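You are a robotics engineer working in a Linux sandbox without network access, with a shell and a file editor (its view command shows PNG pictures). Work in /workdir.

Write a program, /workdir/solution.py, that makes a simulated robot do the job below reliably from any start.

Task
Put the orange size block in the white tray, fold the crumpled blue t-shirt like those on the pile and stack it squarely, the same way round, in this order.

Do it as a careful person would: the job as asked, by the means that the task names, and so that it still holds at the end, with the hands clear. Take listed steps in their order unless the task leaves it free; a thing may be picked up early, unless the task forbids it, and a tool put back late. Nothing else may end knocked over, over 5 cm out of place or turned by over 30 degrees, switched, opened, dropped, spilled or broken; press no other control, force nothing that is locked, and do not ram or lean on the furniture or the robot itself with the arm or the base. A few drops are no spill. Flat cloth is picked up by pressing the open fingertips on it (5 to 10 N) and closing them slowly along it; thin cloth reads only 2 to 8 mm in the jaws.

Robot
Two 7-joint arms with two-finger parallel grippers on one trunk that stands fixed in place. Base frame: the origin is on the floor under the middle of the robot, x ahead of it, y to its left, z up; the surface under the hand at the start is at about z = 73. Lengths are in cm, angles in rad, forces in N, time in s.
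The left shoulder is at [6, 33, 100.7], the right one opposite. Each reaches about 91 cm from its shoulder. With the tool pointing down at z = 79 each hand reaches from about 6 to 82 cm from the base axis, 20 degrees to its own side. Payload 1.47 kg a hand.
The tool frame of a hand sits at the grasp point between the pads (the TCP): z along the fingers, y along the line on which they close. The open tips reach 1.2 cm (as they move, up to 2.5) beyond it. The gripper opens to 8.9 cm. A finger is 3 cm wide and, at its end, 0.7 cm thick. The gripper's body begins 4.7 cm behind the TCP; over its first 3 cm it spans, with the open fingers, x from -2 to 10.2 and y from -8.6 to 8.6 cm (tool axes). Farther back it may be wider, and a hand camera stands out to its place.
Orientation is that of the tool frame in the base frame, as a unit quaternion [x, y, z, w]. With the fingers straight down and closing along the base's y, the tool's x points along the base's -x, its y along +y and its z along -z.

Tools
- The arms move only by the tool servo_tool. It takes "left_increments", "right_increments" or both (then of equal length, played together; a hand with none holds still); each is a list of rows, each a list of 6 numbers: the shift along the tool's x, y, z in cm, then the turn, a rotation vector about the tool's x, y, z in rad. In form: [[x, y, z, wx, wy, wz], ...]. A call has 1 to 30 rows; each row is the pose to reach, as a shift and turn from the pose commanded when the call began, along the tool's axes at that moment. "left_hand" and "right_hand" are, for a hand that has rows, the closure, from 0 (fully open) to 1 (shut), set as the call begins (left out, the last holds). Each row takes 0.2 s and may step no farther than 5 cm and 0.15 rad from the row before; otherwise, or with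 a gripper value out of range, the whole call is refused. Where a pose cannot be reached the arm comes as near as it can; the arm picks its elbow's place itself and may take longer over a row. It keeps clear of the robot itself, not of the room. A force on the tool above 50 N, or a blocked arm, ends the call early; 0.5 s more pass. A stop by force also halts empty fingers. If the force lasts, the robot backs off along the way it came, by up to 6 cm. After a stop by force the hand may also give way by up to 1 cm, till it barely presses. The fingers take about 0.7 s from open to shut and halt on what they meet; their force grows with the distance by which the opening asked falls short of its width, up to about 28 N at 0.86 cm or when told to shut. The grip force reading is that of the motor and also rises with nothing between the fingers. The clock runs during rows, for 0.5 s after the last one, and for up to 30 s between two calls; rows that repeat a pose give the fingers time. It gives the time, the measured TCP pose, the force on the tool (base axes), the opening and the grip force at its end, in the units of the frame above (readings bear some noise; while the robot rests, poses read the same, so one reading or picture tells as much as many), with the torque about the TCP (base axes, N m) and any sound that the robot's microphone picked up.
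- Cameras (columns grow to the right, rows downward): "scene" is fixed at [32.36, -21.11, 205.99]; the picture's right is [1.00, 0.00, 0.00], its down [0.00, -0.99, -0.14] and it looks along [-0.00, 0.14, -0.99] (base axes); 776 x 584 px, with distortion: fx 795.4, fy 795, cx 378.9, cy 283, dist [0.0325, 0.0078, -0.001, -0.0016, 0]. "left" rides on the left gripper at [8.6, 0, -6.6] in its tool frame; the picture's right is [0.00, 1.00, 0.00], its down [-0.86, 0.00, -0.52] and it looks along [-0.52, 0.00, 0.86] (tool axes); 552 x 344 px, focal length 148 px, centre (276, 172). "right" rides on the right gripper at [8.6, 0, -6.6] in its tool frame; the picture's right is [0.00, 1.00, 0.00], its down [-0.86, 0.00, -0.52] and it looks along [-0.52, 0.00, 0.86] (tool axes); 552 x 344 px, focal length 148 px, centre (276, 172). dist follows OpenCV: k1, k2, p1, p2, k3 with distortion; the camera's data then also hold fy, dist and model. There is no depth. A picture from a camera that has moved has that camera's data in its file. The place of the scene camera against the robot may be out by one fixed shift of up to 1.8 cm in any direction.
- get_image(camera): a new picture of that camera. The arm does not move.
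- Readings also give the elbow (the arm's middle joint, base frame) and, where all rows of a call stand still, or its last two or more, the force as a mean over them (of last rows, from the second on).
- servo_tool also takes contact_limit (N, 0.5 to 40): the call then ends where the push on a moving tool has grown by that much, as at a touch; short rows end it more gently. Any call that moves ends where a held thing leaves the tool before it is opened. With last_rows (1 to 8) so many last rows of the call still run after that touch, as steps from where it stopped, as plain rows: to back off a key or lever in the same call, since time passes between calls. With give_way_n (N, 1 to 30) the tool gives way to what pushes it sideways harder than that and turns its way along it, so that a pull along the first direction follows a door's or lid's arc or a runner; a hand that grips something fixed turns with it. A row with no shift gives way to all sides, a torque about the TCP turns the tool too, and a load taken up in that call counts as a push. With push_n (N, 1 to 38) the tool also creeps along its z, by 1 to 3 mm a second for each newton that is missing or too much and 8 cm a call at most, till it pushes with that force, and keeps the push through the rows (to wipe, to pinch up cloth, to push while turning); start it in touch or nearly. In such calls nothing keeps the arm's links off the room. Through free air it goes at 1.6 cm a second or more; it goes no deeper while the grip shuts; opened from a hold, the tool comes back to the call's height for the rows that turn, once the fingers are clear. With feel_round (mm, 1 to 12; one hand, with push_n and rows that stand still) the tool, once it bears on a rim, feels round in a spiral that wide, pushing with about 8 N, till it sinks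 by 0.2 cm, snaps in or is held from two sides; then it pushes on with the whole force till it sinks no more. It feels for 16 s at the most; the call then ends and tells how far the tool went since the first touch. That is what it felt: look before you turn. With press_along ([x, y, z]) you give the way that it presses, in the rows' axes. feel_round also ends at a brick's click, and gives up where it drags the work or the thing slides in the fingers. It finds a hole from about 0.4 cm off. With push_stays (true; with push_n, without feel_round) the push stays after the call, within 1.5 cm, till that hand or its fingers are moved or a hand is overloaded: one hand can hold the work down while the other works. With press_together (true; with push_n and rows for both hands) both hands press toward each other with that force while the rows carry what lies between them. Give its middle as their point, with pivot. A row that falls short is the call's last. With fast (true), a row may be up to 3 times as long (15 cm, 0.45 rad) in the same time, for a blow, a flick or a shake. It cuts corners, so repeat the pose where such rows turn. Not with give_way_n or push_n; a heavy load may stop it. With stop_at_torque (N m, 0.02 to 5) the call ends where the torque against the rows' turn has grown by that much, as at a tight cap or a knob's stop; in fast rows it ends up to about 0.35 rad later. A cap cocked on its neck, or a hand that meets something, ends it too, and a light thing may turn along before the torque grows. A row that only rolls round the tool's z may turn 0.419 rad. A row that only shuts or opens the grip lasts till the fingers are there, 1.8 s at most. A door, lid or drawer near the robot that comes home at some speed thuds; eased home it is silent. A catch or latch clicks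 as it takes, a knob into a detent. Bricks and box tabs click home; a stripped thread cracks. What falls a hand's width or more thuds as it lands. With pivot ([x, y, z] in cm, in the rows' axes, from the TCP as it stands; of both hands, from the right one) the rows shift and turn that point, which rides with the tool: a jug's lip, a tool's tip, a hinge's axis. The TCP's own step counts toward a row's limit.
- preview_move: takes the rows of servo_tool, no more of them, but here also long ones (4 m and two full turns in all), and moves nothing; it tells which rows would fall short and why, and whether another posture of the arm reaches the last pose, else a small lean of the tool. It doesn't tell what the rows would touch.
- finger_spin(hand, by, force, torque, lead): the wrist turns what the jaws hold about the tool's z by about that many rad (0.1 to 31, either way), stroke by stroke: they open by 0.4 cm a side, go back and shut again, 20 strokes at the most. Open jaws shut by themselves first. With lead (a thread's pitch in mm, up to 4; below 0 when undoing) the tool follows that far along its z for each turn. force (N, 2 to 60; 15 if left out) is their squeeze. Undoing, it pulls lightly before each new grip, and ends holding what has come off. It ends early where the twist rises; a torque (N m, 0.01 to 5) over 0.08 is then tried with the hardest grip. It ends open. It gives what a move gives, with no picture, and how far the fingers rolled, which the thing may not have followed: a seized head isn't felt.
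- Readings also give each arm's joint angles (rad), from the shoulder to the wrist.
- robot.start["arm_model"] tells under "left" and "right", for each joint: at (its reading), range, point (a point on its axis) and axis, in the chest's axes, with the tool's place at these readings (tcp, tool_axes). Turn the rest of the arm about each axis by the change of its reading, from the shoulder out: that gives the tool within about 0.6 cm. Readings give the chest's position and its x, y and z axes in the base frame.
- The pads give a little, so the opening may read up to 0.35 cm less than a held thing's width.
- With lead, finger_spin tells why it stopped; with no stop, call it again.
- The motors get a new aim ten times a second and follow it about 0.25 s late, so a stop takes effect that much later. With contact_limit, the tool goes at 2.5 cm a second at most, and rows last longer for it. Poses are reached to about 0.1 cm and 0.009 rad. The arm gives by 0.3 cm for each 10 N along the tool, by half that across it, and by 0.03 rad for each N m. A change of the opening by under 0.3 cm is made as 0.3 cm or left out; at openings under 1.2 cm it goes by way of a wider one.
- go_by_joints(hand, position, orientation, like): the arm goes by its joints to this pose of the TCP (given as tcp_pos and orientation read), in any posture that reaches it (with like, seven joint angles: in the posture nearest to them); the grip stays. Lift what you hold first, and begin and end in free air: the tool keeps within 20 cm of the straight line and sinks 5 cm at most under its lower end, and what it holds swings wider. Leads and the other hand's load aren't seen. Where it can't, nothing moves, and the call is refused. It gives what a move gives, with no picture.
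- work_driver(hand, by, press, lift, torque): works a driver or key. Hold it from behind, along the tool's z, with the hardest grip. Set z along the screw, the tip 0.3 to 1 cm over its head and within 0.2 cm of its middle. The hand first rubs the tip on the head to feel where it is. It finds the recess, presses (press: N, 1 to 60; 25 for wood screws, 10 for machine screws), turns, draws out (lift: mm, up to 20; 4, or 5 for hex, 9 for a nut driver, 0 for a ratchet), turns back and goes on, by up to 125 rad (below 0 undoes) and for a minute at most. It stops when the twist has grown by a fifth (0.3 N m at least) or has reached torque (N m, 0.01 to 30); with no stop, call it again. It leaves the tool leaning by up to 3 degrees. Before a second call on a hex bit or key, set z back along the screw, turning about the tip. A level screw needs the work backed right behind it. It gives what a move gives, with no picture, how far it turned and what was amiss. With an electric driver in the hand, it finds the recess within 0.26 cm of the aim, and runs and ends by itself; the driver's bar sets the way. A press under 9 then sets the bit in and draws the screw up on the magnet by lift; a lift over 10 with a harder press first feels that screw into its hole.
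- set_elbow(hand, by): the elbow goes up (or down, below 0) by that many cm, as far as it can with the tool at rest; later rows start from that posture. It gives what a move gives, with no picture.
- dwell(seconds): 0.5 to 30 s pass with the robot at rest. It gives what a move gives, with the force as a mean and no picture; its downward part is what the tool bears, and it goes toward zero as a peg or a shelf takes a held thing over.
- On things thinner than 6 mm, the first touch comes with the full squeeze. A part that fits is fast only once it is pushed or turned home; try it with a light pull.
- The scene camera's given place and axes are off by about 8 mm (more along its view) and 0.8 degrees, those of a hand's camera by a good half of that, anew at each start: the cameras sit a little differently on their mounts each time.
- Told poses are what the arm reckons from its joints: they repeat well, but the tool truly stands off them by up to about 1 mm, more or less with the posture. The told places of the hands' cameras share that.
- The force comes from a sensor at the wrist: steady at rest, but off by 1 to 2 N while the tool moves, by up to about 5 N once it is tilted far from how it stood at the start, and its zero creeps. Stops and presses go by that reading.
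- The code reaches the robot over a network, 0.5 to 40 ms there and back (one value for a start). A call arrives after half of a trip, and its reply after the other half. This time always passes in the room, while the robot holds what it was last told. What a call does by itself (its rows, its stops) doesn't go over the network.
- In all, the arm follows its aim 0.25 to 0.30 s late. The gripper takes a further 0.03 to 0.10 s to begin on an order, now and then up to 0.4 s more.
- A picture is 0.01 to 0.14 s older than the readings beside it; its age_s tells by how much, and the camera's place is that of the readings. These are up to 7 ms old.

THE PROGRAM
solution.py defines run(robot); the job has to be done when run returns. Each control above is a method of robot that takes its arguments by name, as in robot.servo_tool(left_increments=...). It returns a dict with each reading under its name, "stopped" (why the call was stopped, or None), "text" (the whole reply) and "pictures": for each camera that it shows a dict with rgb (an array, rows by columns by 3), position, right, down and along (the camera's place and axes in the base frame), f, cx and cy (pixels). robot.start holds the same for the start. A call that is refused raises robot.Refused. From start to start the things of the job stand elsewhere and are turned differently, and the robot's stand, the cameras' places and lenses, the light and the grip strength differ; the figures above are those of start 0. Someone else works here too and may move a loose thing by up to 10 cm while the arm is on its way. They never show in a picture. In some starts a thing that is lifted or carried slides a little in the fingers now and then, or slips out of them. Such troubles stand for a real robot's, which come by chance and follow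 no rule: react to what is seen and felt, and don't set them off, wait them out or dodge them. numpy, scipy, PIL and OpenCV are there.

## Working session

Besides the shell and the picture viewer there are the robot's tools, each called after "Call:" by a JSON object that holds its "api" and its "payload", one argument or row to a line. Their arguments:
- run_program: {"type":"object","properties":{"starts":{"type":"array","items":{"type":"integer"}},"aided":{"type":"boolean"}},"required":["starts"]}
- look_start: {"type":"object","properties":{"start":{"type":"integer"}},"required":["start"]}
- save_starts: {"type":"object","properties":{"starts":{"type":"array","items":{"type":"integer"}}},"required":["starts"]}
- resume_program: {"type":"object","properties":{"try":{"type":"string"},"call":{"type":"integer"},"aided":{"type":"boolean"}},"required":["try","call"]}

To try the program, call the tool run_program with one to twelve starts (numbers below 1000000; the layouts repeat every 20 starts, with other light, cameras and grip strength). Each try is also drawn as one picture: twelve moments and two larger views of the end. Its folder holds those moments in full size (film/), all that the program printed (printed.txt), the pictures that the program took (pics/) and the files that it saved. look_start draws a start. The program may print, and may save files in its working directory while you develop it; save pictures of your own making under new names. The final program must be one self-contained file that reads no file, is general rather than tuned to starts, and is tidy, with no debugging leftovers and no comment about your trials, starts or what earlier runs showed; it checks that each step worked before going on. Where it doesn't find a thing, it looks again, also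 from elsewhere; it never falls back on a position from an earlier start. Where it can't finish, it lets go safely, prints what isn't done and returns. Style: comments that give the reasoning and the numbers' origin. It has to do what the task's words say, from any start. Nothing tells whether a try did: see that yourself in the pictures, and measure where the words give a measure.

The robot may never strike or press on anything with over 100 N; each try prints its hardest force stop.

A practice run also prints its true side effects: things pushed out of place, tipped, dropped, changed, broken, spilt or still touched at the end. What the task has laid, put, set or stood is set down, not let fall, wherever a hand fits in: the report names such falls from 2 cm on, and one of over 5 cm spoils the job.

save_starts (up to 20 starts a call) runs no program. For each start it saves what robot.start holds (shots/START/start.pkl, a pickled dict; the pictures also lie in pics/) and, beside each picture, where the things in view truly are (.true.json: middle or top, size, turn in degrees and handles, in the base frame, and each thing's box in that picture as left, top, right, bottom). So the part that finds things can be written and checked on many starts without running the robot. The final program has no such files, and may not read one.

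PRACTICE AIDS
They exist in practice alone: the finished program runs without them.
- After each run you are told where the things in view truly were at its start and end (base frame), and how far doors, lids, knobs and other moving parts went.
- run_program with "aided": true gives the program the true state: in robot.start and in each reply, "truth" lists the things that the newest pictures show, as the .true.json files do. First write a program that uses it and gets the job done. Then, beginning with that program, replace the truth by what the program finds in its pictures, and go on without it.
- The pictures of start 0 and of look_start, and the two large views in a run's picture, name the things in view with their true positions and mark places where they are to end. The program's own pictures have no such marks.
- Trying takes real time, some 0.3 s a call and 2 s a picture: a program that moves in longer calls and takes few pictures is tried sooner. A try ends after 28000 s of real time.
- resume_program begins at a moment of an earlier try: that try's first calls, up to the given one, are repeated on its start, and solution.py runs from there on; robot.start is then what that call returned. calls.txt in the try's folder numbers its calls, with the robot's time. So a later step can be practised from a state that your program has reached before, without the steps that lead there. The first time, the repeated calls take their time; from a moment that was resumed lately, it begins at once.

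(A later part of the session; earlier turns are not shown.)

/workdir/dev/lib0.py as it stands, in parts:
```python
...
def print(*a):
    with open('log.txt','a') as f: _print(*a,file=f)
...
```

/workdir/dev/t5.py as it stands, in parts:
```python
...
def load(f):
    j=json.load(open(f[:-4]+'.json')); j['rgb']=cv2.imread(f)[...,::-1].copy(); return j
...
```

```bash
cd /workdir; sed -n 800,1200p dev/main.py; cat dev/tail.py dev/build.sh dev/e6.py dev/e7.py dev/ed.py
```

```text
# ---- dev hooks
import time as _time
_T0 = _time.time(); _N = [0]; _S = {}
def _fmt(a):
    if isinstance(a, (float, np.floating)): return f'{a:.2f}'
    if isinstance(a, np.ndarray): return str(np.round(a, 1).tolist())
    if isinstance(a, (list, tuple)): return '[' + ', '.join(_fmt(x) for x in a) + ']'
    return str(a)
def _log(*a):
    with open('log.txt', 'a') as f: f.write(' '.join(_fmt(x) for x in a) + '\n')
def note(*a, view=None, lines=(), marks=()):
    tag = ''
    if view is not None:
        tag = f'v{_N[0]:02d}'; _N[0] += 1
        im = np.ascontiguousarray(view.rgb[..., ::-1])
        cv2.imwrite(f'raw_{tag}.png', im[::-1])
        im = cv2.resize(im, None, fx=2, fy=2, interpolation=cv2.INTER_CUBIC)
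        for l, c in zip(lines, [(0, 255, 255), (0, 0, 255), (0, 255, 0)]):
            cv2.polylines(im, [np.round(TopView.cell(l) * 2 + .5).astype(np.int32)], False, c, 1, cv2.LINE_AA)
        for m in marks or ():
            cv2.circle(im, tuple(np.round(TopView.cell(m) * 2 + .5).astype(int).tolist()), 4, (255, 0, 255), -1)
        cv2.imwrite(f'{tag}.png', im[::-1])
        t = [t for t in _S.get('truth') or [] if t['name'] == 'blue t-shirt']
        if t: _log('    truth', {k: t[0][k] for k in ('own_corners', 'neck', 'lies_open', 'top_z')})
    _log('##', tag, f"t={_S.get('t', 0):.0f} call={_S.get('n', 0)} real={_time.time() - _T0:.0f}", *a)
class _Spy:
    def __init__(s, robot): s.r = robot; s.start = robot.start; s.Refused = robot.Refused
    def __getattr__(s, name):
        def f(**kw):
            try: r = getattr(s.r, name)(**kw)
            except s.Refused as e:
                _log('  REFUSED', name, e); raise
            _S['n'] = _S.get('n', 0) + 1
            if 'time_s' in r: _S['t'] = r['time_s']
            if name == 'get_image': _S['truth'] = r.get('truth')
            else:
                hs = [h for h in ('left', 'right') if h + '_increments' in kw or kw.get('hand') == h]
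                n = max([len(kw.get(h + '_increments', [])) for h in hs] + [0])
                _log(f"  {_S['n']} {r['time_s']:.1f} {name[:5]} n={n}", *[k for k in kw if k in ('push_n', 'contact_limit')], *[f"{h[0].upper()} {r[h + '_tcp_pos']} F={r[h + '_force']} g={r[h + '_finger_gap']} j={np.round(r[h + '_joint angles'], 1).tolist()}" for h in hs], 'STOP ' + str(r['stopped']) if r['stopped'] else '')
            return r
        return f
_run = run
def run(robot):
    import traceback
    try: _entry(_Spy(robot))
    except Exception: _log(traceback.format_exc())
    _log('END', f"t={_S.get('t', 0):.0f} real={_time.time() - _T0:.0f}")
_entry = _run
#!/bin/bash
cd /workdir/dev; cat main.py tail.py $1 > ../solution.py; python3 -m py_compile ../solution.py; date
def _entry(robot):
    job = Job(robot); job.hands.withdraw(); job.pile = job.locate_pile()[2]
    job.stack(job.fold_hem(job.fold_sides(job.spread(['streak', 'lay_from_hem']))))
    job.hands.withdraw()
def _entry(robot):
    job = Job(robot); h = job.hands; job.pile = Frame([52.8, 10.1], -178.1)
    variant = 'along' if robot.start.get('truth') else 'sweep'
    view, shirt = job.survey(); hem = shirt.matches(HEM)[0]
    corners = [shirt.farthest(hem.axes.T @ (1, side), hem.world([LENGTH, side * HALF_WIDTH])) for side in (1, -1)]
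    if variant == 'along':
        spots = [c - hem.axes.T @ (1.1, side * 3.2) for c, side in zip(corners, (1, -1))]; facings = (-15, 0)
    else:
        spots = [c - hem.axes.T @ (2.1, side * 2.2) for c, side in zip(corners, (1, -1))]; facings = (-55, -90)
    note(variant, view=view, marks=spots)
    h.pinch(dict(zip(SHOULDER, zip(spots, facings))))
    shift = np.array([-30., 0])
    paths = {}
    for hand, spot in zip(SHOULDER, spots):
        here = h.stance(hand)
        paths[hand] = [np.array([*(spot + f * shift), TABLE + height, *here[3:]])
                       for f, height in ((.1, 5), (.3, 10), (.5, 12), (.7, 9.5), (.9, 4.5), (1, 1.8))]
    h.carry(paths, 3)
    for hand in SHOULDER: h.look(hand)
    h.jaws(SHOULDER, 3.5)
    if variant == 'sweep':
        h.move({hand: [h.raised(hand, -.9), h.raised(hand, -.9) + [-7, 0, 0, 0, 0, 0]] for hand in SHOULDER}, 1.5)
    view, shirt = job.survey(); note('after', view=view)
s=open('/workdir/dev/main.py').read()
def rep(a,b):
    global s
    assert s.count(a)==1,(s.count(a),a); s=s.replace(a,b)
def between(a,b,new):
    global s
    i=s.index(a); j=s.index(b,i); s=s[:i]+new+s[j:]
def save(): open('/workdir/dev/main.py','w').write(s)
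```

```bash
cd /workdir; ls; ls tries 2>/dev/null | tail -30; cat dev/zoom.py; cat dev/grid.py; grep -h "##" */020*start9*/log.txt 2>/dev/null | cut -c1-200
```

```text
__pycache__
dev
pics
runs
shots
solution.py
start0
import sys,glob,cv2,numpy as np,re
# zoom.py cols scale run/start:tags ... : enlarged crops of the raw top views with 5 cm ticks
cols,sc=int(sys.argv[1]),float(sys.argv[2]); r=[]
for a in sys.argv[3:]:
    d,tags=a.split(':'); d=glob.glob(f'/workdir/runs/{d.replace("/","_start")}')[0]
    L={m[0]:m[1] for m in re.findall(r'## (v\d+) t=\S+ call=\S+ real=\S+ (.*)',open(d+'/log.txt').read())}
    for t in tags.split(','):
        for k in (range(int(t.split('-')[0]),int(t.split('-')[1])+1) if '-' in t else [int(t)]):
            im=cv2.imread(f'{d}/raw_v{k:02d}.png')
            if im is None: continue
            w=L.get(f'v{k:02d}','').split()
            x0,y1,n=(20,28,160) if w and w[0] in('pile','result') else (22,-3,216)
            c0=int((x0-10)*4); r0=440-int((y1+75)*4); im=im[r0:r0+n,c0:c0+n]; S=int(400*sc); im=cv2.resize(im,(S,S),interpolation=cv2.INTER_CUBIC)
            im=np.clip((im/255.)**.75*255,0,255).astype(np.uint8); q=S/n*4
            for x in range(25,80,5):
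                for y in range(-60,30,5): cv2.circle(im,(int((x-x0)*q),int((y1-y)*q)),1+(x%10==0 and y%10==0),(0,0,255),-1)
            cv2.putText(im,f'{a.split(":")[0]}:{k} '+' '.join(w[1:2] if w and w[0]=='spread' else w[:1]),(2,11),0,.42,(0,0,0),1); r.append(im)
while len(r)%cols: r.append(r[0]*0)
cv2.imwrite('/workdir/dev/a.png',np.vstack([np.hstack(r[i:i+cols]) for i in range(0,len(r),cols)]))
import sys,glob,cv2,numpy as np,re
# grid.py cols scale dir:tag ...
cols,sc=int(sys.argv[1]),float(sys.argv[2]); r=[]
for a in sys.argv[3:]:
    d,tags=a.split(':'); d=glob.glob(f'/workdir/runs/{d.replace("/","_start")}')[0]
    L={m[0]:m[1] for m in re.findall(r'## (v\d+) t=\S+ call=\S+ real=\S+ (.*)',open(d+'/log.txt').read())}
    for t in tags.split(','):
        for k in (range(int(t.split('-')[0]),int(t.split('-')[1])+1) if '-' in t else [int(t)]):
            f=f'{d}/v{k:02d}.png'; im=cv2.imread(f)
            if im is None: continue
            w=L.get(f'v{k:02d}','').split()
            im=im[20:520,70:520] if w and w[0] in('pile','result') else im[290:790,70:520]
            im=cv2.resize(im,(int(450*sc),int(500*sc)),interpolation=cv2.INTER_AREA)
            cv2.putText(im,f'{a.split(":")[0]}:{k} '+' '.join(w[1:2] if w and w[0]=='spread' else w[:1]),(2,11),0,.42,(0,0,0),1); r.append(im)
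while len(r)%cols: r.append(r[0]*0)
cv2.imwrite('/workdir/dev/a.png',np.vstack([np.hstack(r[i:i+cols]) for i in range(0,len(r),cols)]))
##  t=10 call=8 real=14 tray [59.2, 10.2] [60.0, 10.2] 92.00
## v00 t=28 call=18 real=37 pile [52.8, 9.9] -177.97 0.56
## v01 t=31 call=20 real=40 spread streak hem 3.61 ends 24.3 area 308
## v02 t=50 call=29 real=271 spread stretch hem 1.69 ends 43.2 area 540
## v03 t=71 call=38 real=466 spread stretch hem 1.35 ends 46.4 area 978
## v04 t=94 call=46 real=652 spread stretch hem 0.92 ends 48.6 area 1088
## v05 t=118 call=54 real=872 spread streak hem 1.36 ends 49.5 area 876
## v06 t=139 call=63 real=1077 spread stretch hem 1.42 ends 47.1 area 446
## v07 t=162 call=71 real=1402 spread stretch hem 2.21 ends 48.4 area 975
## v08 t=190 call=81 real=1676 spread stretch hem 1.19 ends 47.6 area 985
## v09 t=208 call=89 real=1848 spread lay_from_hem hem 0.32 ends 52.0 area 1124
##  t=232 call=98 real=2047 flat? 0.25 0.28 -1.17 0.05 [26.6, -30.6] 1.17 0.66 20.49 -20.44
## v10 t=232 call=98 real=2047 spread flat hem 0.28 ends 50.1 area 1443
## v11 t=232 call=99 real=2048 hem corner 1 [26.6, -30.6] [43.6, 15.5]
## v12 t=248 call=107 real=2204 sleeve 1 [28.3, -29.0] 15.66
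## v13 t=264 call=114 real=2353 hem corner -1 [28.5, -28.0] [42.8, -17.0]
## v14 t=281 call=122 real=2479 sleeve -1 [29.2, -29.3] 16.40
## v15 t=297 call=129 real=2672 strip [29.2, -30.2] [[9.10, 10.00, 10.50, 11.10, 11.60, 11.40, 10.20, 8.90], [8.90, 9.20, 9.50, 9.40, 9.40, 8.80, 8.00, 6.30]]
## v16 t=324 call=138 real=2999 pile [52.7, 10.0] -177.90 0.58
## v17 t=327 call=140 real=3004 packet 22.24 [11.82, 8.51]
## v18 t=356 call=152 real=3268 pile [29.4, 9.2] -4.84 1.72
```

```bash
cd /workdir; python3 dev/zoom.py 3 1.3 020/9:11-15,17; ls runs/020_start9 runs/020_start9/film runs/020_start9/pics | head -100; grep -A1 -B1 "truth" runs/020_start9/log.txt | grep truth | tail -9 | cut -c1-400
```

```text
runs/020_start9:
calls.txt
film
film.png
log.txt
pics
printed.txt
raw_v00.png
raw_v01.png
raw_v02.png
raw_v03.png
raw_v04.png
raw_v05.png
raw_v06.png
raw_v07.png
raw_v08.png
raw_v09.png
raw_v10.png
raw_v11.png
raw_v12.png
raw_v13.png
raw_v14.png
raw_v15.png
raw_v16.png
raw_v17.png
raw_v18.png
solution.py
v00.png
v01.png
v02.png
v03.png
v04.png
v05.png
v06.png
v07.png
v08.png
v09.png
v10.png
v11.png
v12.png
v13.png
v14.png
v15.png
v16.png
v17.png
v18.png

runs/020_start9/film:
00_0s.png
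01_17s.png
02_45s.png
03_62s.png
04_82s.png
05_106s.png
06_143s.png
07_174s.png
08_208s.png
09_251s.png
10_320s.png
11_359s.png

runs/020_start9/pics:
000_left.json
000_left.png
000_right.json
000_right.png
000_scene.json
000_scene.png
001_left.json
001_left.png
003_left.json
003_left.png
009_left.json
009_left.png
017_left.json
017_left.png
022_right.json
022_right.png
024_right.json
024_right.png
037_right.json
037_right.png
049_right.json
049_right.png
060_right.json
060_right.png
071_right.json
071_right.png
082_right.json
082_right.png
093_right.json
093_right.png
105_right.json
105_right.png
115_right.json
115_right.png
125_right.json
125_right.png
126_right.json
126_right.png
    truth {'own_corners': [[69.5, -14.7, 73.7], [70.5, -45.2, 73.4], [40.2, -47.0, 73.1], [39.8, -14.3, 73.9]], 'neck': [27.6, -30.5, 73.2], 'lies_open': 0.94, 'top_z': 76.7}
    truth {'own_corners': [[69.5, -14.7, 73.7], [70.5, -45.2, 73.4], [40.2, -47.0, 73.1], [39.8, -14.3, 73.9]], 'neck': [27.6, -30.5, 73.2], 'lies_open': 0.94, 'top_z': 76.7}
    truth {'own_corners': [[69.4, -24.2, 74.7], [71.3, -44.1, 73.4], [41.2, -46.6, 73.1], [42.9, -14.5, 73.9]], 'neck': [29.2, -29.0, 73.2], 'lies_open': 0.83, 'top_z': 76.5}
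    truth {'own_corners': [[69.3, -25.1, 74.4], [71.3, -44.1, 73.4], [41.2, -46.6, 73.1], [41.9, -20.9, 74.5]], 'neck': [29.4, -28.1, 73.2], 'lies_open': 0.74, 'top_z': 77.5}
    truth {'own_corners': [[69.4, -25.3, 74.3], [70.3, -34.0, 73.9], [43.8, -46.1, 73.1], [42.4, -21.6, 74.5]], 'neck': [30.1, -29.2, 73.2], 'lies_open': 0.63, 'top_z': 77.5}
    truth {'own_corners': [[69.3, -25.3, 74.3], [70.3, -34.1, 73.9], [41.6, -37.0, 74.0], [42.1, -21.9, 74.5]], 'neck': [30.2, -30.2, 73.2], 'lies_open': 0.52, 'top_z': 77.5}
    truth {'own_corners': [[31.9, -26.6, 73.7], [34.1, -37.0, 75.1], [40.9, -36.7, 74.0], [40.3, -21.9, 74.5]], 'neck': [29.2, -30.7, 73.2], 'lies_open': 0.29, 'top_z': 78.1}
    truth {'own_corners': [[31.9, -26.6, 73.7], [34.1, -37.0, 75.1], [40.9, -36.7, 74.0], [40.3, -21.9, 74.5]], 'neck': [29.2, -30.7, 73.2], 'lies_open': 0.29, 'top_z': 78.1}
    truth {'own_corners': [[50.1, 11.7, 77.9], [42.2, 1.3, 77.3], [42.9, -0.4, 75.2], [45.1, 21.8, 73.9]], 'neck': [52.8, 3.8, 76.2], 'lies_open': 0.36, 'top_z': 81.2}
```

View /workdir/dev/a.png

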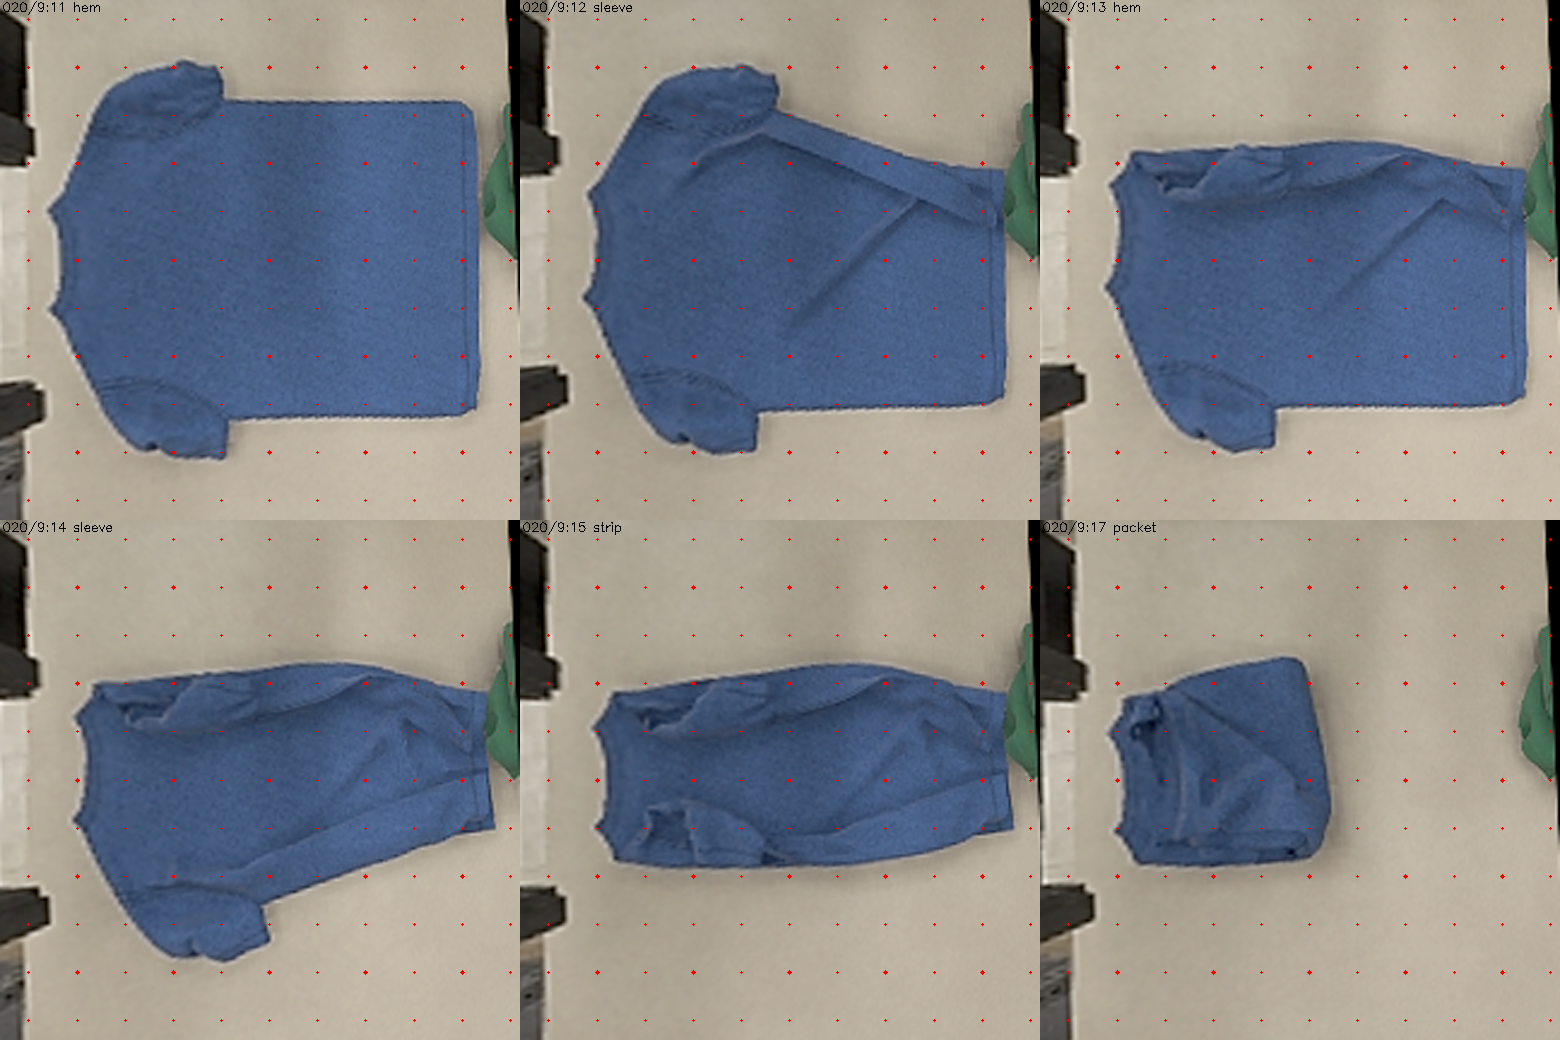

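```bash
cd /workdir; cat dev/mock.py; cat dev/kin.py; python3 - <<'E'
import json,glob
for s in (0,4,9):
    t=json.load(open(sorted(glob.glob(f'shots/{s}/pics/*scene.true.json'))[0]))
    for x in (t if isinstance(t,list) else t.get('things',t)): print({k:v for k,v in x.items() if k!='box'})
    print()
E
grep -n "STOP\|SETBACK" runs/020_start*/log.txt | cut -c1-330
```

```text
import pickle,sys,os,copy
os.makedirs('/tmp/mock',exist_ok=True); os.chdir('/tmp/mock'); os.system('rm -f /tmp/mock/*')
exec(open('/workdir/dev/main.py').read()); exec(open('/workdir/dev/tail.py').read())
sys.path.insert(0,'/workdir/dev'); from kin import Arm as KArm
def old(f,flip=False,base='/workdir/runs/009_start1/o1.png'):
    im=cv2.imread('/workdir/runs/'+f)[...,::-1].copy()
    if flip:
        a=im[140:340,30:228].copy(); im[140:340,30:228]=a[::-1,::-1]
    return dict(rgb=im,position=[55,-27.5,10073.],right=[1,0,0],down=[0,-1,0],along=[0,0,-1],f=40000,cx=160.5,cy=230.5)
def raw(d,k):
    return dict(rgb=cv2.imread(f'/workdir/runs/{d}/raw_v{k:02d}.png')[::-1,:,::-1].copy(),position=[52.5,-20,100073.],right=[1,0,0],down=[0,1,0],along=[0,0,-1],f=400000,cx=170.5,cy=220.5)
class Mock:
    class Refused(Exception): pass
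    def __init__(s,seq):
        s.start=pickle.load(open('/workdir/shots/1/start.pkl','rb')); s.now=dict(s.start); s.seq=seq; s.k=0
        s.arm={h:KArm(s.start,h) for h in SHOULDER}; s.block=True; s.t=0
    def put(s,h,p,R,q0=None):
        q0=np.array(s.now[h+'_joint angles']) if q0 is None else q0
        q,e,e2=s.arm[h].ik(p,R,q0,None,25)
        if e>.7 or e2>.03: print('IK short',s.t,h,p.round(1),round(e,1),round(e2,2),q.round(2))
        cam=p+R@[10.2,0,-4.7]
        if cam[2]<74: print('camera low',s.t,h,cam)
        s.now[h+'_tcp_pos']=p.tolist(); s.now[h+'_orientation']=Rotation.from_matrix(R).as_quat().tolist(); s.now[h+'_joint angles']=q.tolist()
    def servo_tool(s,**kw):
        s.now=dict(s.now); n=0; rel=False
        for h in SHOULDER:
            if h+'_increments' in kw:
                rows=np.array(kw[h+'_increments']); n=len(rows); assert 1<=n<=30
                prev=np.zeros(6)
                p=np.array(s.now[h+'_tcp_pos']); R=Rotation.from_quat(s.now[h+'_orientation']).as_matrix()
                for r in rows:
                    assert norm(r[:3]-prev[:3])<=5,(norm(r[:3]-prev[:3]),h)
                    assert (Rotation.from_rotvec(prev[3:]).inv()*Rotation.from_rotvec(r[3:])).magnitude()<=.15
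                    prev=r; s.put(h,p+R@r[:3],R@Rotation.from_rotvec(r[3:]).as_matrix())
                if h+'_hand' in kw:
                    g=(1-kw[h+'_hand'])*8.9; assert 0<=kw[h+'_hand']<=1
                    if g>1 and s.now[h+'_finger_gap']==.3: rel=True
                    s.now[h+'_finger_gap']=max(g,3.4 if s.block else .3)
        s.k+=rel; s.t+=n*.2+.5; s.now['time_s']=round(s.t,1); s.now['stopped']=None
        return s.now
    def go_by_joints(s,hand,position,orientation,like):
        s.now=dict(s.now); s.put(hand,np.array(position),Rotation.from_quat(orientation).as_matrix(),np.array(like)); s.block=False; return s.now
    def get_image(s,camera):
        if camera=='left' or s.now['right_tcp_pos'][1]>-10: p=s.start['pictures']['left']
        else: p=s.seq[min(s.k,len(s.seq)-1)]
        return dict(pictures={camera:p})
if __name__=='__main__':
    seq=[raw(*a) for a in [('015_start9',1),('019_start9',5),('019_start9',6),('019_start9',7),('019_start9',1),('019_start9',2),('019_start9',3)]]+[old('009_start1/o1.png',1)]+[old('009_start1/o2.png',1),old('009_start1/o2.png',1),old('012_start1/o1.png',1),old('012_start1/o1.png',1),old('012_start1/o2.png',1),old('014_start1/o1.png',1)]
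    n=[0]
    def bit(self,p): n[0]+=1; return n[0]>1
    Job.block_in_tray=bit
    run(Mock(seq)); os.system("grep -v '^  [0-9]' log.txt")
import numpy as np
from scipy.spatial.transform import Rotation as Rot
def hat(a): return np.array([[0,-a[2],a[1]],[a[2],0,-a[0]],[-a[1],a[0],0]])
class Arm:
    def __init__(s, start, h):
        m = start['arm_model'][h]; c = np.array(start['chest position'])
        s.at = np.array(m['at']); s.lo, s.hi = np.array(m['range']).T
        s.pt = np.array(m['point']) + c; s.ax = np.array(m['axis']); s.ax /= np.linalg.norm(s.ax, axis=1)[:, None]
        s.tcp = np.array(m['tcp']) + c; s.R = np.array(m['tool_axes']).T
        s.K = [hat(a) for a in s.ax]
    def fk(s, q):
        R = np.eye(3); t = np.zeros(3); P = []; A = []
        for i in range(7):
            P.append(R @ s.pt[i] + t); A.append(R @ s.ax[i])
            d = q[i] - s.at[i]; K = s.K[i]
            Q = np.eye(3) + np.sin(d) * K + (1 - np.cos(d)) * K @ K
            t = t + R @ (s.pt[i] - Q @ s.pt[i]); R = R @ Q
        return R @ s.tcp + t, R @ s.R, np.array(P), np.array(A)
    def ik(s, p, R, q0, rest=None, n=100):
        q = np.array(q0, float)
        for k in range(n):
            x, X, P, A = s.fk(q)
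            e = np.r_[(p - x) / 30, Rot.from_matrix(R @ X.T).as_rotvec()]
            J = np.vstack([np.cross(A, x - P).T / 30, A.T])
            Ji = J.T @ np.linalg.inv(J @ J.T + 1e-3 * np.eye(6))
            d = Ji @ e
            if rest is not None and k < n - 20: d += (np.eye(7) - Ji @ J) @ (0.2 * (rest - q))
            q = np.clip(q + d * min(1, .3 / max(1e-9, abs(d).max())), s.lo + .05, s.hi - .05)
        return q, np.linalg.norm(e[:3]) * 30, np.linalg.norm(e[3:])
{'name': 'orange size block', 'centre': [35.3, 10.0, 78.6], 'size': [7.0, 3.5, 2.8], 'yaw': -87.0, 'tilt': 0, 'foot_top_z': [77.2, 80.0]}
{'name': 'team tee tray', 'top': [60.3, 10.2, 73.4], 'size': [19.4, 9.4], 'yaw': -90.0}
{'name': 'blue t-shirt', 'centre': [48.0, -34.2, 76.2], 'corners': [[58.7, -35.9, 73.4], [47.8, -22.3, 73.5], [36.6, -31.2, 73.3], [48.0, -43.5, 73.6]], 'top_z': 83.9, 'own_corners': [[47.1, -38.5, 73.1], [45.2, -33.6, 73.2], [46.8, -22.9, 73.1], [53.5, -38.0, 73.1]], 'lies_open': 0.2, 'neck': [48.3, -30.7, 77.3]}
{'name': 'folded blue t-shirt', 'centre': [39.9, 10.4, 76.1], 'size': [18.9, 22.9, 2.1], 'yaw': -90.0, 'tilt': 0, 'foot_top_z': [75.1, 77.2]}
{'name': 'folded blue t-shirt', 'centre': [39.8, 9.5, 74.0], 'size': [18.9, 22.9, 2.1], 'yaw': -93.0, 'tilt': 0, 'foot_top_z': [72.8, 75.2]}
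{'name': 'white tray', 'centre': [60.3, 10.2, 74.1], 'size': [20.0, 10.0, 2.2], 'yaw': -90.0, 'tilt': 0, 'foot_top_z': [73.0, 75.2]}

{'name': 'orange size block', 'centre': [35.4, 9.0, 78.6], 'size': [7.0, 3.5, 2.8], 'yaw': -88.0, 'tilt': 0, 'foot_top_z': [77.2, 80.0]}
{'name': 'team tee tray', 'top': [60.3, 10.2, 73.4], 'size': [19.4, 9.4], 'yaw': -90.0}
{'name': 'blue t-shirt', 'centre': [47.5, -31.4, 76.2], 'corners': [[59.0, -34.5, 73.3], [47.6, -22.2, 73.6], [36.9, -29.7, 73.4], [47.8, -43.4, 73.5]], 'top_z': 83.9, 'own_corners': [[48.5, -27.1, 73.1], [50.4, -32.0, 73.2], [48.7, -42.7, 73.1], [42.1, -27.6, 73.1]], 'lies_open': 0.19, 'neck': [47.3, -34.9, 77.3]}
{'name': 'folded blue t-shirt', 'centre': [40.0, 9.3, 76.1], 'size': [18.9, 22.9, 2.1], 'yaw': -91.0, 'tilt': 0, 'foot_top_z': [75.1, 77.2]}
{'name': 'folded blue t-shirt', 'centre': [39.9, 8.4, 74.0], 'size': [18.9, 22.9, 2.1], 'yaw': -93.0, 'tilt': 0, 'foot_top_z': [72.8, 75.2]}
{'name': 'white tray', 'centre': [60.3, 10.2, 74.1], 'size': [20.0, 10.0, 2.2], 'yaw': -90.0, 'tilt': 0, 'foot_top_z': [73.0, 75.2]}

{'name': 'orange size block', 'centre': [35.9, 9.2, 78.6], 'size': [7.0, 3.5, 2.8], 'yaw': -85.0, 'tilt': 0, 'foot_top_z': [77.2, 80.0]}
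{'name': 'team tee tray', 'top': [60.3, 10.2, 73.4], 'size': [19.4, 9.4], 'yaw': -90.0}
{'name': 'blue t-shirt', 'centre': [47.7, -33.7, 76.2], 'corners': [[58.0, -33.9, 74.1], [42.7, -22.3, 74.2], [36.8, -31.7, 73.5], [55.0, -43.4, 73.4]], 'top_z': 83.8, 'own_corners': [[56.2, -32.3, 73.2], [48.5, -34.2, 73.1], [42.9, -23.9, 73.1], [53.4, -41.1, 73.1]], 'lies_open': 0.2, 'neck': [38.7, -31.0, 73.2]}
{'name': 'folded blue t-shirt', 'centre': [40.6, 9.8, 76.1], 'size': [18.9, 22.9, 2.1], 'yaw': -88.0, 'tilt': 0, 'foot_top_z': [75.1, 77.2]}
{'name': 'folded blue t-shirt', 'centre': [40.5, 9.0, 74.0], 'size': [18.9, 22.9, 2.1], 'yaw': -90.0, 'tilt': 0, 'foot_top_z': [72.8, 75.2]}
{'name': 'white tray', 'centre': [60.3, 10.2, 74.1], 'size': [20.0, 10.0, 2.2], 'yaw': -90.0, 'tilt': 0, 'foot_top_z': [73.0, 75.2]}

runs/020_start0/log.txt:8:  10 14.0 servo n=8 contact_limit L [59.96, 10.21, 76.54] F=[0.2, 0.0, 0.3] g=3.47 j=[0.3, 0.7, 0.1, 1.7, -0.1, 0.8, -1.1] STOP stopped in row 7 (left hand): the force on the tool changed by as much as was asked; the commanded pose now lies on the row's line, as far along as the tool got
runs/020_start0/log.txt:134:  121 305.1 servo n=17 L [68.08, -24.3, 77.1] F=[0.4, -0.1, 0.9] g=3.47 j=[-2.4, -1.3, 3.1, 0.9, 3.1, 0.5, -3.0] R [71.97, -36.68, 78.26] F=[0.2, 0.8, 2.0] g=3.47 j=[-0.2, 0.9, 0.2, 1.3, -0.2, 1.0, 1.6] STOP stopped in row 17 (left hand): the force on the tool passed its limit at 50 N (the readings ar
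runs/020_start1/log.txt:8:  10 12.9 servo n=8 contact_limit L [60.44, 9.71, 77.77] F=[0.2, 0.2, 0.2] g=3.48 j=[0.4, 0.6, 0.0, 1.7, -0.0, 0.8, -1.1] STOP stopped in row 2 (left hand): the force on the tool changed by as much as was asked; the commanded pose now lies on the row's line, as far along as the tool got
runs/020_start10/log.txt:8:  10 13.4 servo n=8 contact_limit L [60.51, 9.51, 76.57] F=[0.4, 0.3, 0.3] g=3.48 j=[0.3, 0.7, 0.2, 1.7, -0.1, 0.8, -1.1] STOP stopped in row 6 (left hand): the force on the tool changed by as much as was asked; the commanded pose now lies on the row's line, as far along as the tool got
runs/020_start12/log.txt:8:  10 12.5 servo n=8 contact_limit L [60.19, 9.74, 76.56] F=[0.2, -0.2, 0.6] g=3.51 j=[0.4, 0.7, -0.0, 1.7, 0.0, 0.8, -1.2] STOP stopped in row 6 (left hand): the force on the tool changed by as much as was asked; the commanded pose now lies on the row's line, as far along as the tool got
runs/020_start12/log.txt:118:  106 239.6 servo n=17 L [67.85, -23.57, 81.83] F=[-0.2, -0.4, 0.0] g=3.45 j=[0.4, 1.6, 0.9, 1.0, -0.2, -0.6, -0.8] R [71.71, -33.85, 83.26] F=[0.8, -0.2, 4.8] g=3.51 j=[0.1, 0.8, -0.2, 1.3, 0.2, 1.0, 1.5] STOP stopped in row 17 (left hand): the arm was blocked; the commanded pose is now the measured
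runs/020_start2/log.txt:8:  10 13.9 servo n=8 contact_limit L [60.53, 9.73, 76.54] F=[0.1, 0.0, 0.5] g=3.49 j=[0.2, 0.7, 0.2, 1.7, -0.2, 0.8, -1.0] STOP stopped in row 6 (left hand): the force on the tool changed by as much as was asked; the commanded pose now lies on the row's line, as far along as the tool got
runs/020_start3/log.txt:8:  10 13.1 servo n=8 contact_limit L [60.7, 9.47, 76.55] F=[0.1, -0.1, 0.4] g=3.47 j=[0.3, 0.7, 0.1, 1.7, -0.1, 0.8, -1.1] STOP stopped in row 6 (left hand): the force on the tool changed by as much as was asked; the commanded pose now lies on the row's line, as far along as the tool got
runs/020_start3/log.txt:82:  77 188.9 servo n=2 push_n R [28.02, -32.78, 75.56] F=[0.3, -0.5, 0.0] g=0.95 j=[0.2, -0.3, -0.2, 3.1, -0.2, 0.3, -0.7] STOP stopped in row 1 (right hand): the force on the tool passed its limit at 50 N (the readings are from after the stop); the commanded pose is now the measured one
runs/020_start4/log.txt:8:  10 12.7 servo n=8 contact_limit L [60.77, 10.55, 77.01] F=[-0.1, 0.2, 0.6] g=3.48 j=[0.3, 0.7, 0.1, 1.7, -0.1, 0.8, -1.1] STOP stopped in row 4 (left hand): the force on the tool changed by as much as was asked; the commanded pose now lies on the row's line, as far along as the tool got
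runs/020_start4/log.txt:33:  33 61.7 servo n=2 push_n L [60.23, -25.06, 76.26] F=[-0.5, 0.3, 1.7] g=0.35 j=[0.6, 1.2, 0.4, 1.0, -0.3, 0.6, -0.2] R [36.55, -56.57, 75.42] F=[0.4, 0.2, 0.8] g=0.0 j=[-0.2, 0.2, -0.4, 2.6, 0.2, 0.4, -1.7] STOP stopped in row 1 (right hand): the force on the tool passed its limit at 50 N (the reading
runs/020_start4/log.txt:34:##  t=62 call=33 real=390 SETBACK the right hand holds no cloth
runs/020_start4/log.txt:46:##  t=77 call=43 real=457 SETBACK the right hand holds no cloth
runs/020_start4/log.txt:57:##  t=90 call=52 real=502 SETBACK the right hand holds no cloth
runs/020_start4/log.txt:67:  61 102.3 servo n=2 push_n R [36.71, -55.16, 75.43] F=[0.3, 0.3, 0.8] g=0.0 j=[-0.2, 0.2, -0.4, 2.6, 0.2, 0.4, -1.3] STOP stopped in row 1 (right hand): the held thing left the tool; the commanded pose is now the measured one
runs/020_start4/log.txt:68:##  t=102 call=61 real=547 SETBACK the right hand holds no cloth
runs/020_start4/log.txt:79:##  t=115 call=70 real=605 SETBACK the right hand holds no cloth
runs/020_start5/log.txt:8:  10 13.2 servo n=8 contact_limit L [60.34, 9.93, 76.56] F=[-0.1, 0.2, 0.6] g=3.49 j=[0.3, 0.7, 0.1, 1.7, -0.1, 0.8, -1.1] STOP stopped in row 7 (left hand): the force on the tool changed by as much as was asked; the commanded pose now lies on the row's line, as far along as the tool got
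runs/020_start5/log.txt:103:##  t=236 call=95 real=2341 SETBACK the left hand holds no cloth
runs/020_start6/log.txt:8:  10 13.1 servo n=8 contact_limit L [60.45, 10.53, 76.56] F=[-0.1, -0.1, 0.6] g=3.49 j=[0.3, 0.7, 0.1, 1.7, -0.1, 0.8, -1.1] STOP stopped in row 6 (left hand): the force on the tool changed by as much as was asked; the commanded pose now lies on the row's line, as far along as the tool got
runs/020_start7/log.txt:8:  10 13.0 servo n=8 contact_limit L [60.5, 9.5, 76.6] F=[0.4, 0.0, 0.7] g=3.54 j=[0.3, 0.7, 0.1, 1.7, -0.1, 0.8, -1.1] STOP stopped in row 6 (left hand): the force on the tool changed by as much as was asked; the commanded pose now lies on the row's line, as far along as the tool got
runs/020_start8/log.txt:8:  10 13.7 servo n=8 contact_limit L [61.26, 9.19, 76.51] F=[-0.1, 0.0, 0.1] g=3.48 j=[0.3, 0.7, 0.1, 1.7, -0.1, 0.8, -1.1] STOP stopped in row 7 (left hand): the force on the tool changed by as much as was asked; the commanded pose now lies on the row's line, as far along as the tool got
runs/020_start9/log.txt:8:  10 12.8 servo n=8 contact_limit L [59.26, 10.29, 76.57] F=[-0.1, -0.3, 0.6] g=3.48 j=[0.3, 0.6, 0.1, 1.8, -0.1, 0.7, -1.2] STOP stopped in row 6 (left hand): the force on the tool changed by as much as was asked; the commanded pose now lies on the row's line, as far along as the tool got
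```

```bash
cd /workdir; for s in 0 3 4 12; do echo == $s; tail -12 runs/020_start$s/printed.txt | cut -c1-400; done; sed -n 78,85p runs/020_start3/log.txt | cut -c1-250; sed -n 29,34p runs/020_start4/log.txt | cut -c1-300; sed -n 1,5p runs/020_start3/calls.txt | cut -c1-300
```

```text
== 0
Not done: the shirt is not stacked: stopped in row 17 (left hand): the force on the tool passed its limit at 50 N (the readings are from after the stop); the commanded pose is now the measured one
== 3
Not done: the shirt is not stacked: the shirt would not lie flat
== 4
Not done: the shirt is not stacked: the left hand holds no cloth
== 12
Not done: the shirt is not stacked: stopped in row 17 (left hand): the arm was blocked; the commanded pose is now the measured one
## v07 t=183 call=73 real=1568 spread streak hem 0.35 ends 41.9 area 842
  74 185.7 servo n=11 R [27.85, -32.77, 76.69] F=[0.1, -0.4, 0.1] g=3.96 j=[0.2, -0.4, -0.2, 3.1, -0.2, 0.4, -0.7] 
  75 186.9 servo n=3 push_n R [27.91, -32.78, 75.97] F=[0.3, -0.6, -0.4] g=3.96 j=[0.2, -0.3, -0.2, 3.1, -0.2, 0.4, -0.7] 
  76 188.0 servo n=3 push_n R [27.95, -32.79, 75.41] F=[-1.9, -1.4, 7.8] g=3.96 j=[0.2, -0.3, -0.2, 3.1, -0.2, 0.3, -0.7] 
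  77 188.9 servo n=2 push_n R [28.02, -32.78, 75.56] F=[0.3, -0.5, 0.0] g=0.95 j=[0.2, -0.3, -0.2, 3.1, -0.2, 0.3, -0.7] STOP stopped in row 1 (right hand): the force on the tool passed its limit at 50 N (the readings are from after the stop); the co
  78 196.3 servo n=30 R [41.99, -42.37, 89.27] F=[-0.1, -0.1, -0.3] g=0.32 j=[-0.1, -0.2, -0.2, 2.5, -0.1, 0.9, -0.6] 
  79 197.7 servo n=4 R [36.94, -53.06, 77.99] F=[-0.2, 0.1, -0.8] g=0.32 j=[-0.2, 0.1, -0.4, 2.6, 0.0, 0.5, -1.0] 
  80 198.8 servo n=1 R [36.95, -53.06, 78.01] F=[-0.7, 0.3, -0.2] g=4.0 j=[-0.2, 0.1, -0.4, 2.6, 0.0, 0.5, -1.0] 
## v02 t=53 call=29 real=334 spread stretch hem 1.45 ends 42.5 area 520
  30 57.7 servo n=16 L [59.99, -24.28, 76.59] F=[-0.1, 0.6, -0.2] g=3.48 j=[0.6, 1.2, 0.4, 1.0, -0.3, 0.6, -0.2] R [36.57, -56.61, 76.03] F=[-0.1, 0.1, 0.1] g=3.51 j=[-0.2, 0.2, -0.4, 2.6, 0.2, 0.4, -1.7] 
  31 59.4 servo n=3 push_n L [60.2, -24.68, 76.18] F=[-0.3, 1.0, 3.2] g=3.48 j=[0.6, 1.2, 0.4, 1.0, -0.3, 0.6, -0.2] R [36.67, -56.69, 75.43] F=[-0.8, 0.6, 6.5] g=3.45 j=[-0.2, 0.2, -0.4, 2.5, 0.2, 0.4, -1.7] 
  32 60.5 servo n=3 push_n L [60.28, -24.85, 76.14] F=[-1.0, 1.6, 5.6] g=3.51 j=[0.6, 1.2, 0.4, 1.0, -0.3, 0.6, -0.2] R [36.66, -56.68, 75.43] F=[-0.9, 0.7, 6.8] g=3.45 j=[-0.2, 0.2, -0.4, 2.5, 0.2, 0.4, -1.7] 
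  33 61.7 servo n=2 push_n L [60.23, -25.06, 76.26] F=[-0.5, 0.3, 1.7] g=0.35 j=[0.6, 1.2, 0.4, 1.0, -0.3, 0.6, -0.2] R [36.55, -56.57, 75.42] F=[0.4, 0.2, 0.8] g=0.0 j=[-0.2, 0.2, -0.4, 2.6, 0.2, 0.4, -1.7] STOP stopped in row 1 (right hand): the force on the tool passed its limit at 50 N (the read
##  t=62 call=33 real=390 SETBACK the right hand holds no cloth
1 0.1 s get_image
2 3.9 s servo_tool
3 3.9 s get_image
4 5.5 s servo_tool
5 6.7 s servo_tool
```

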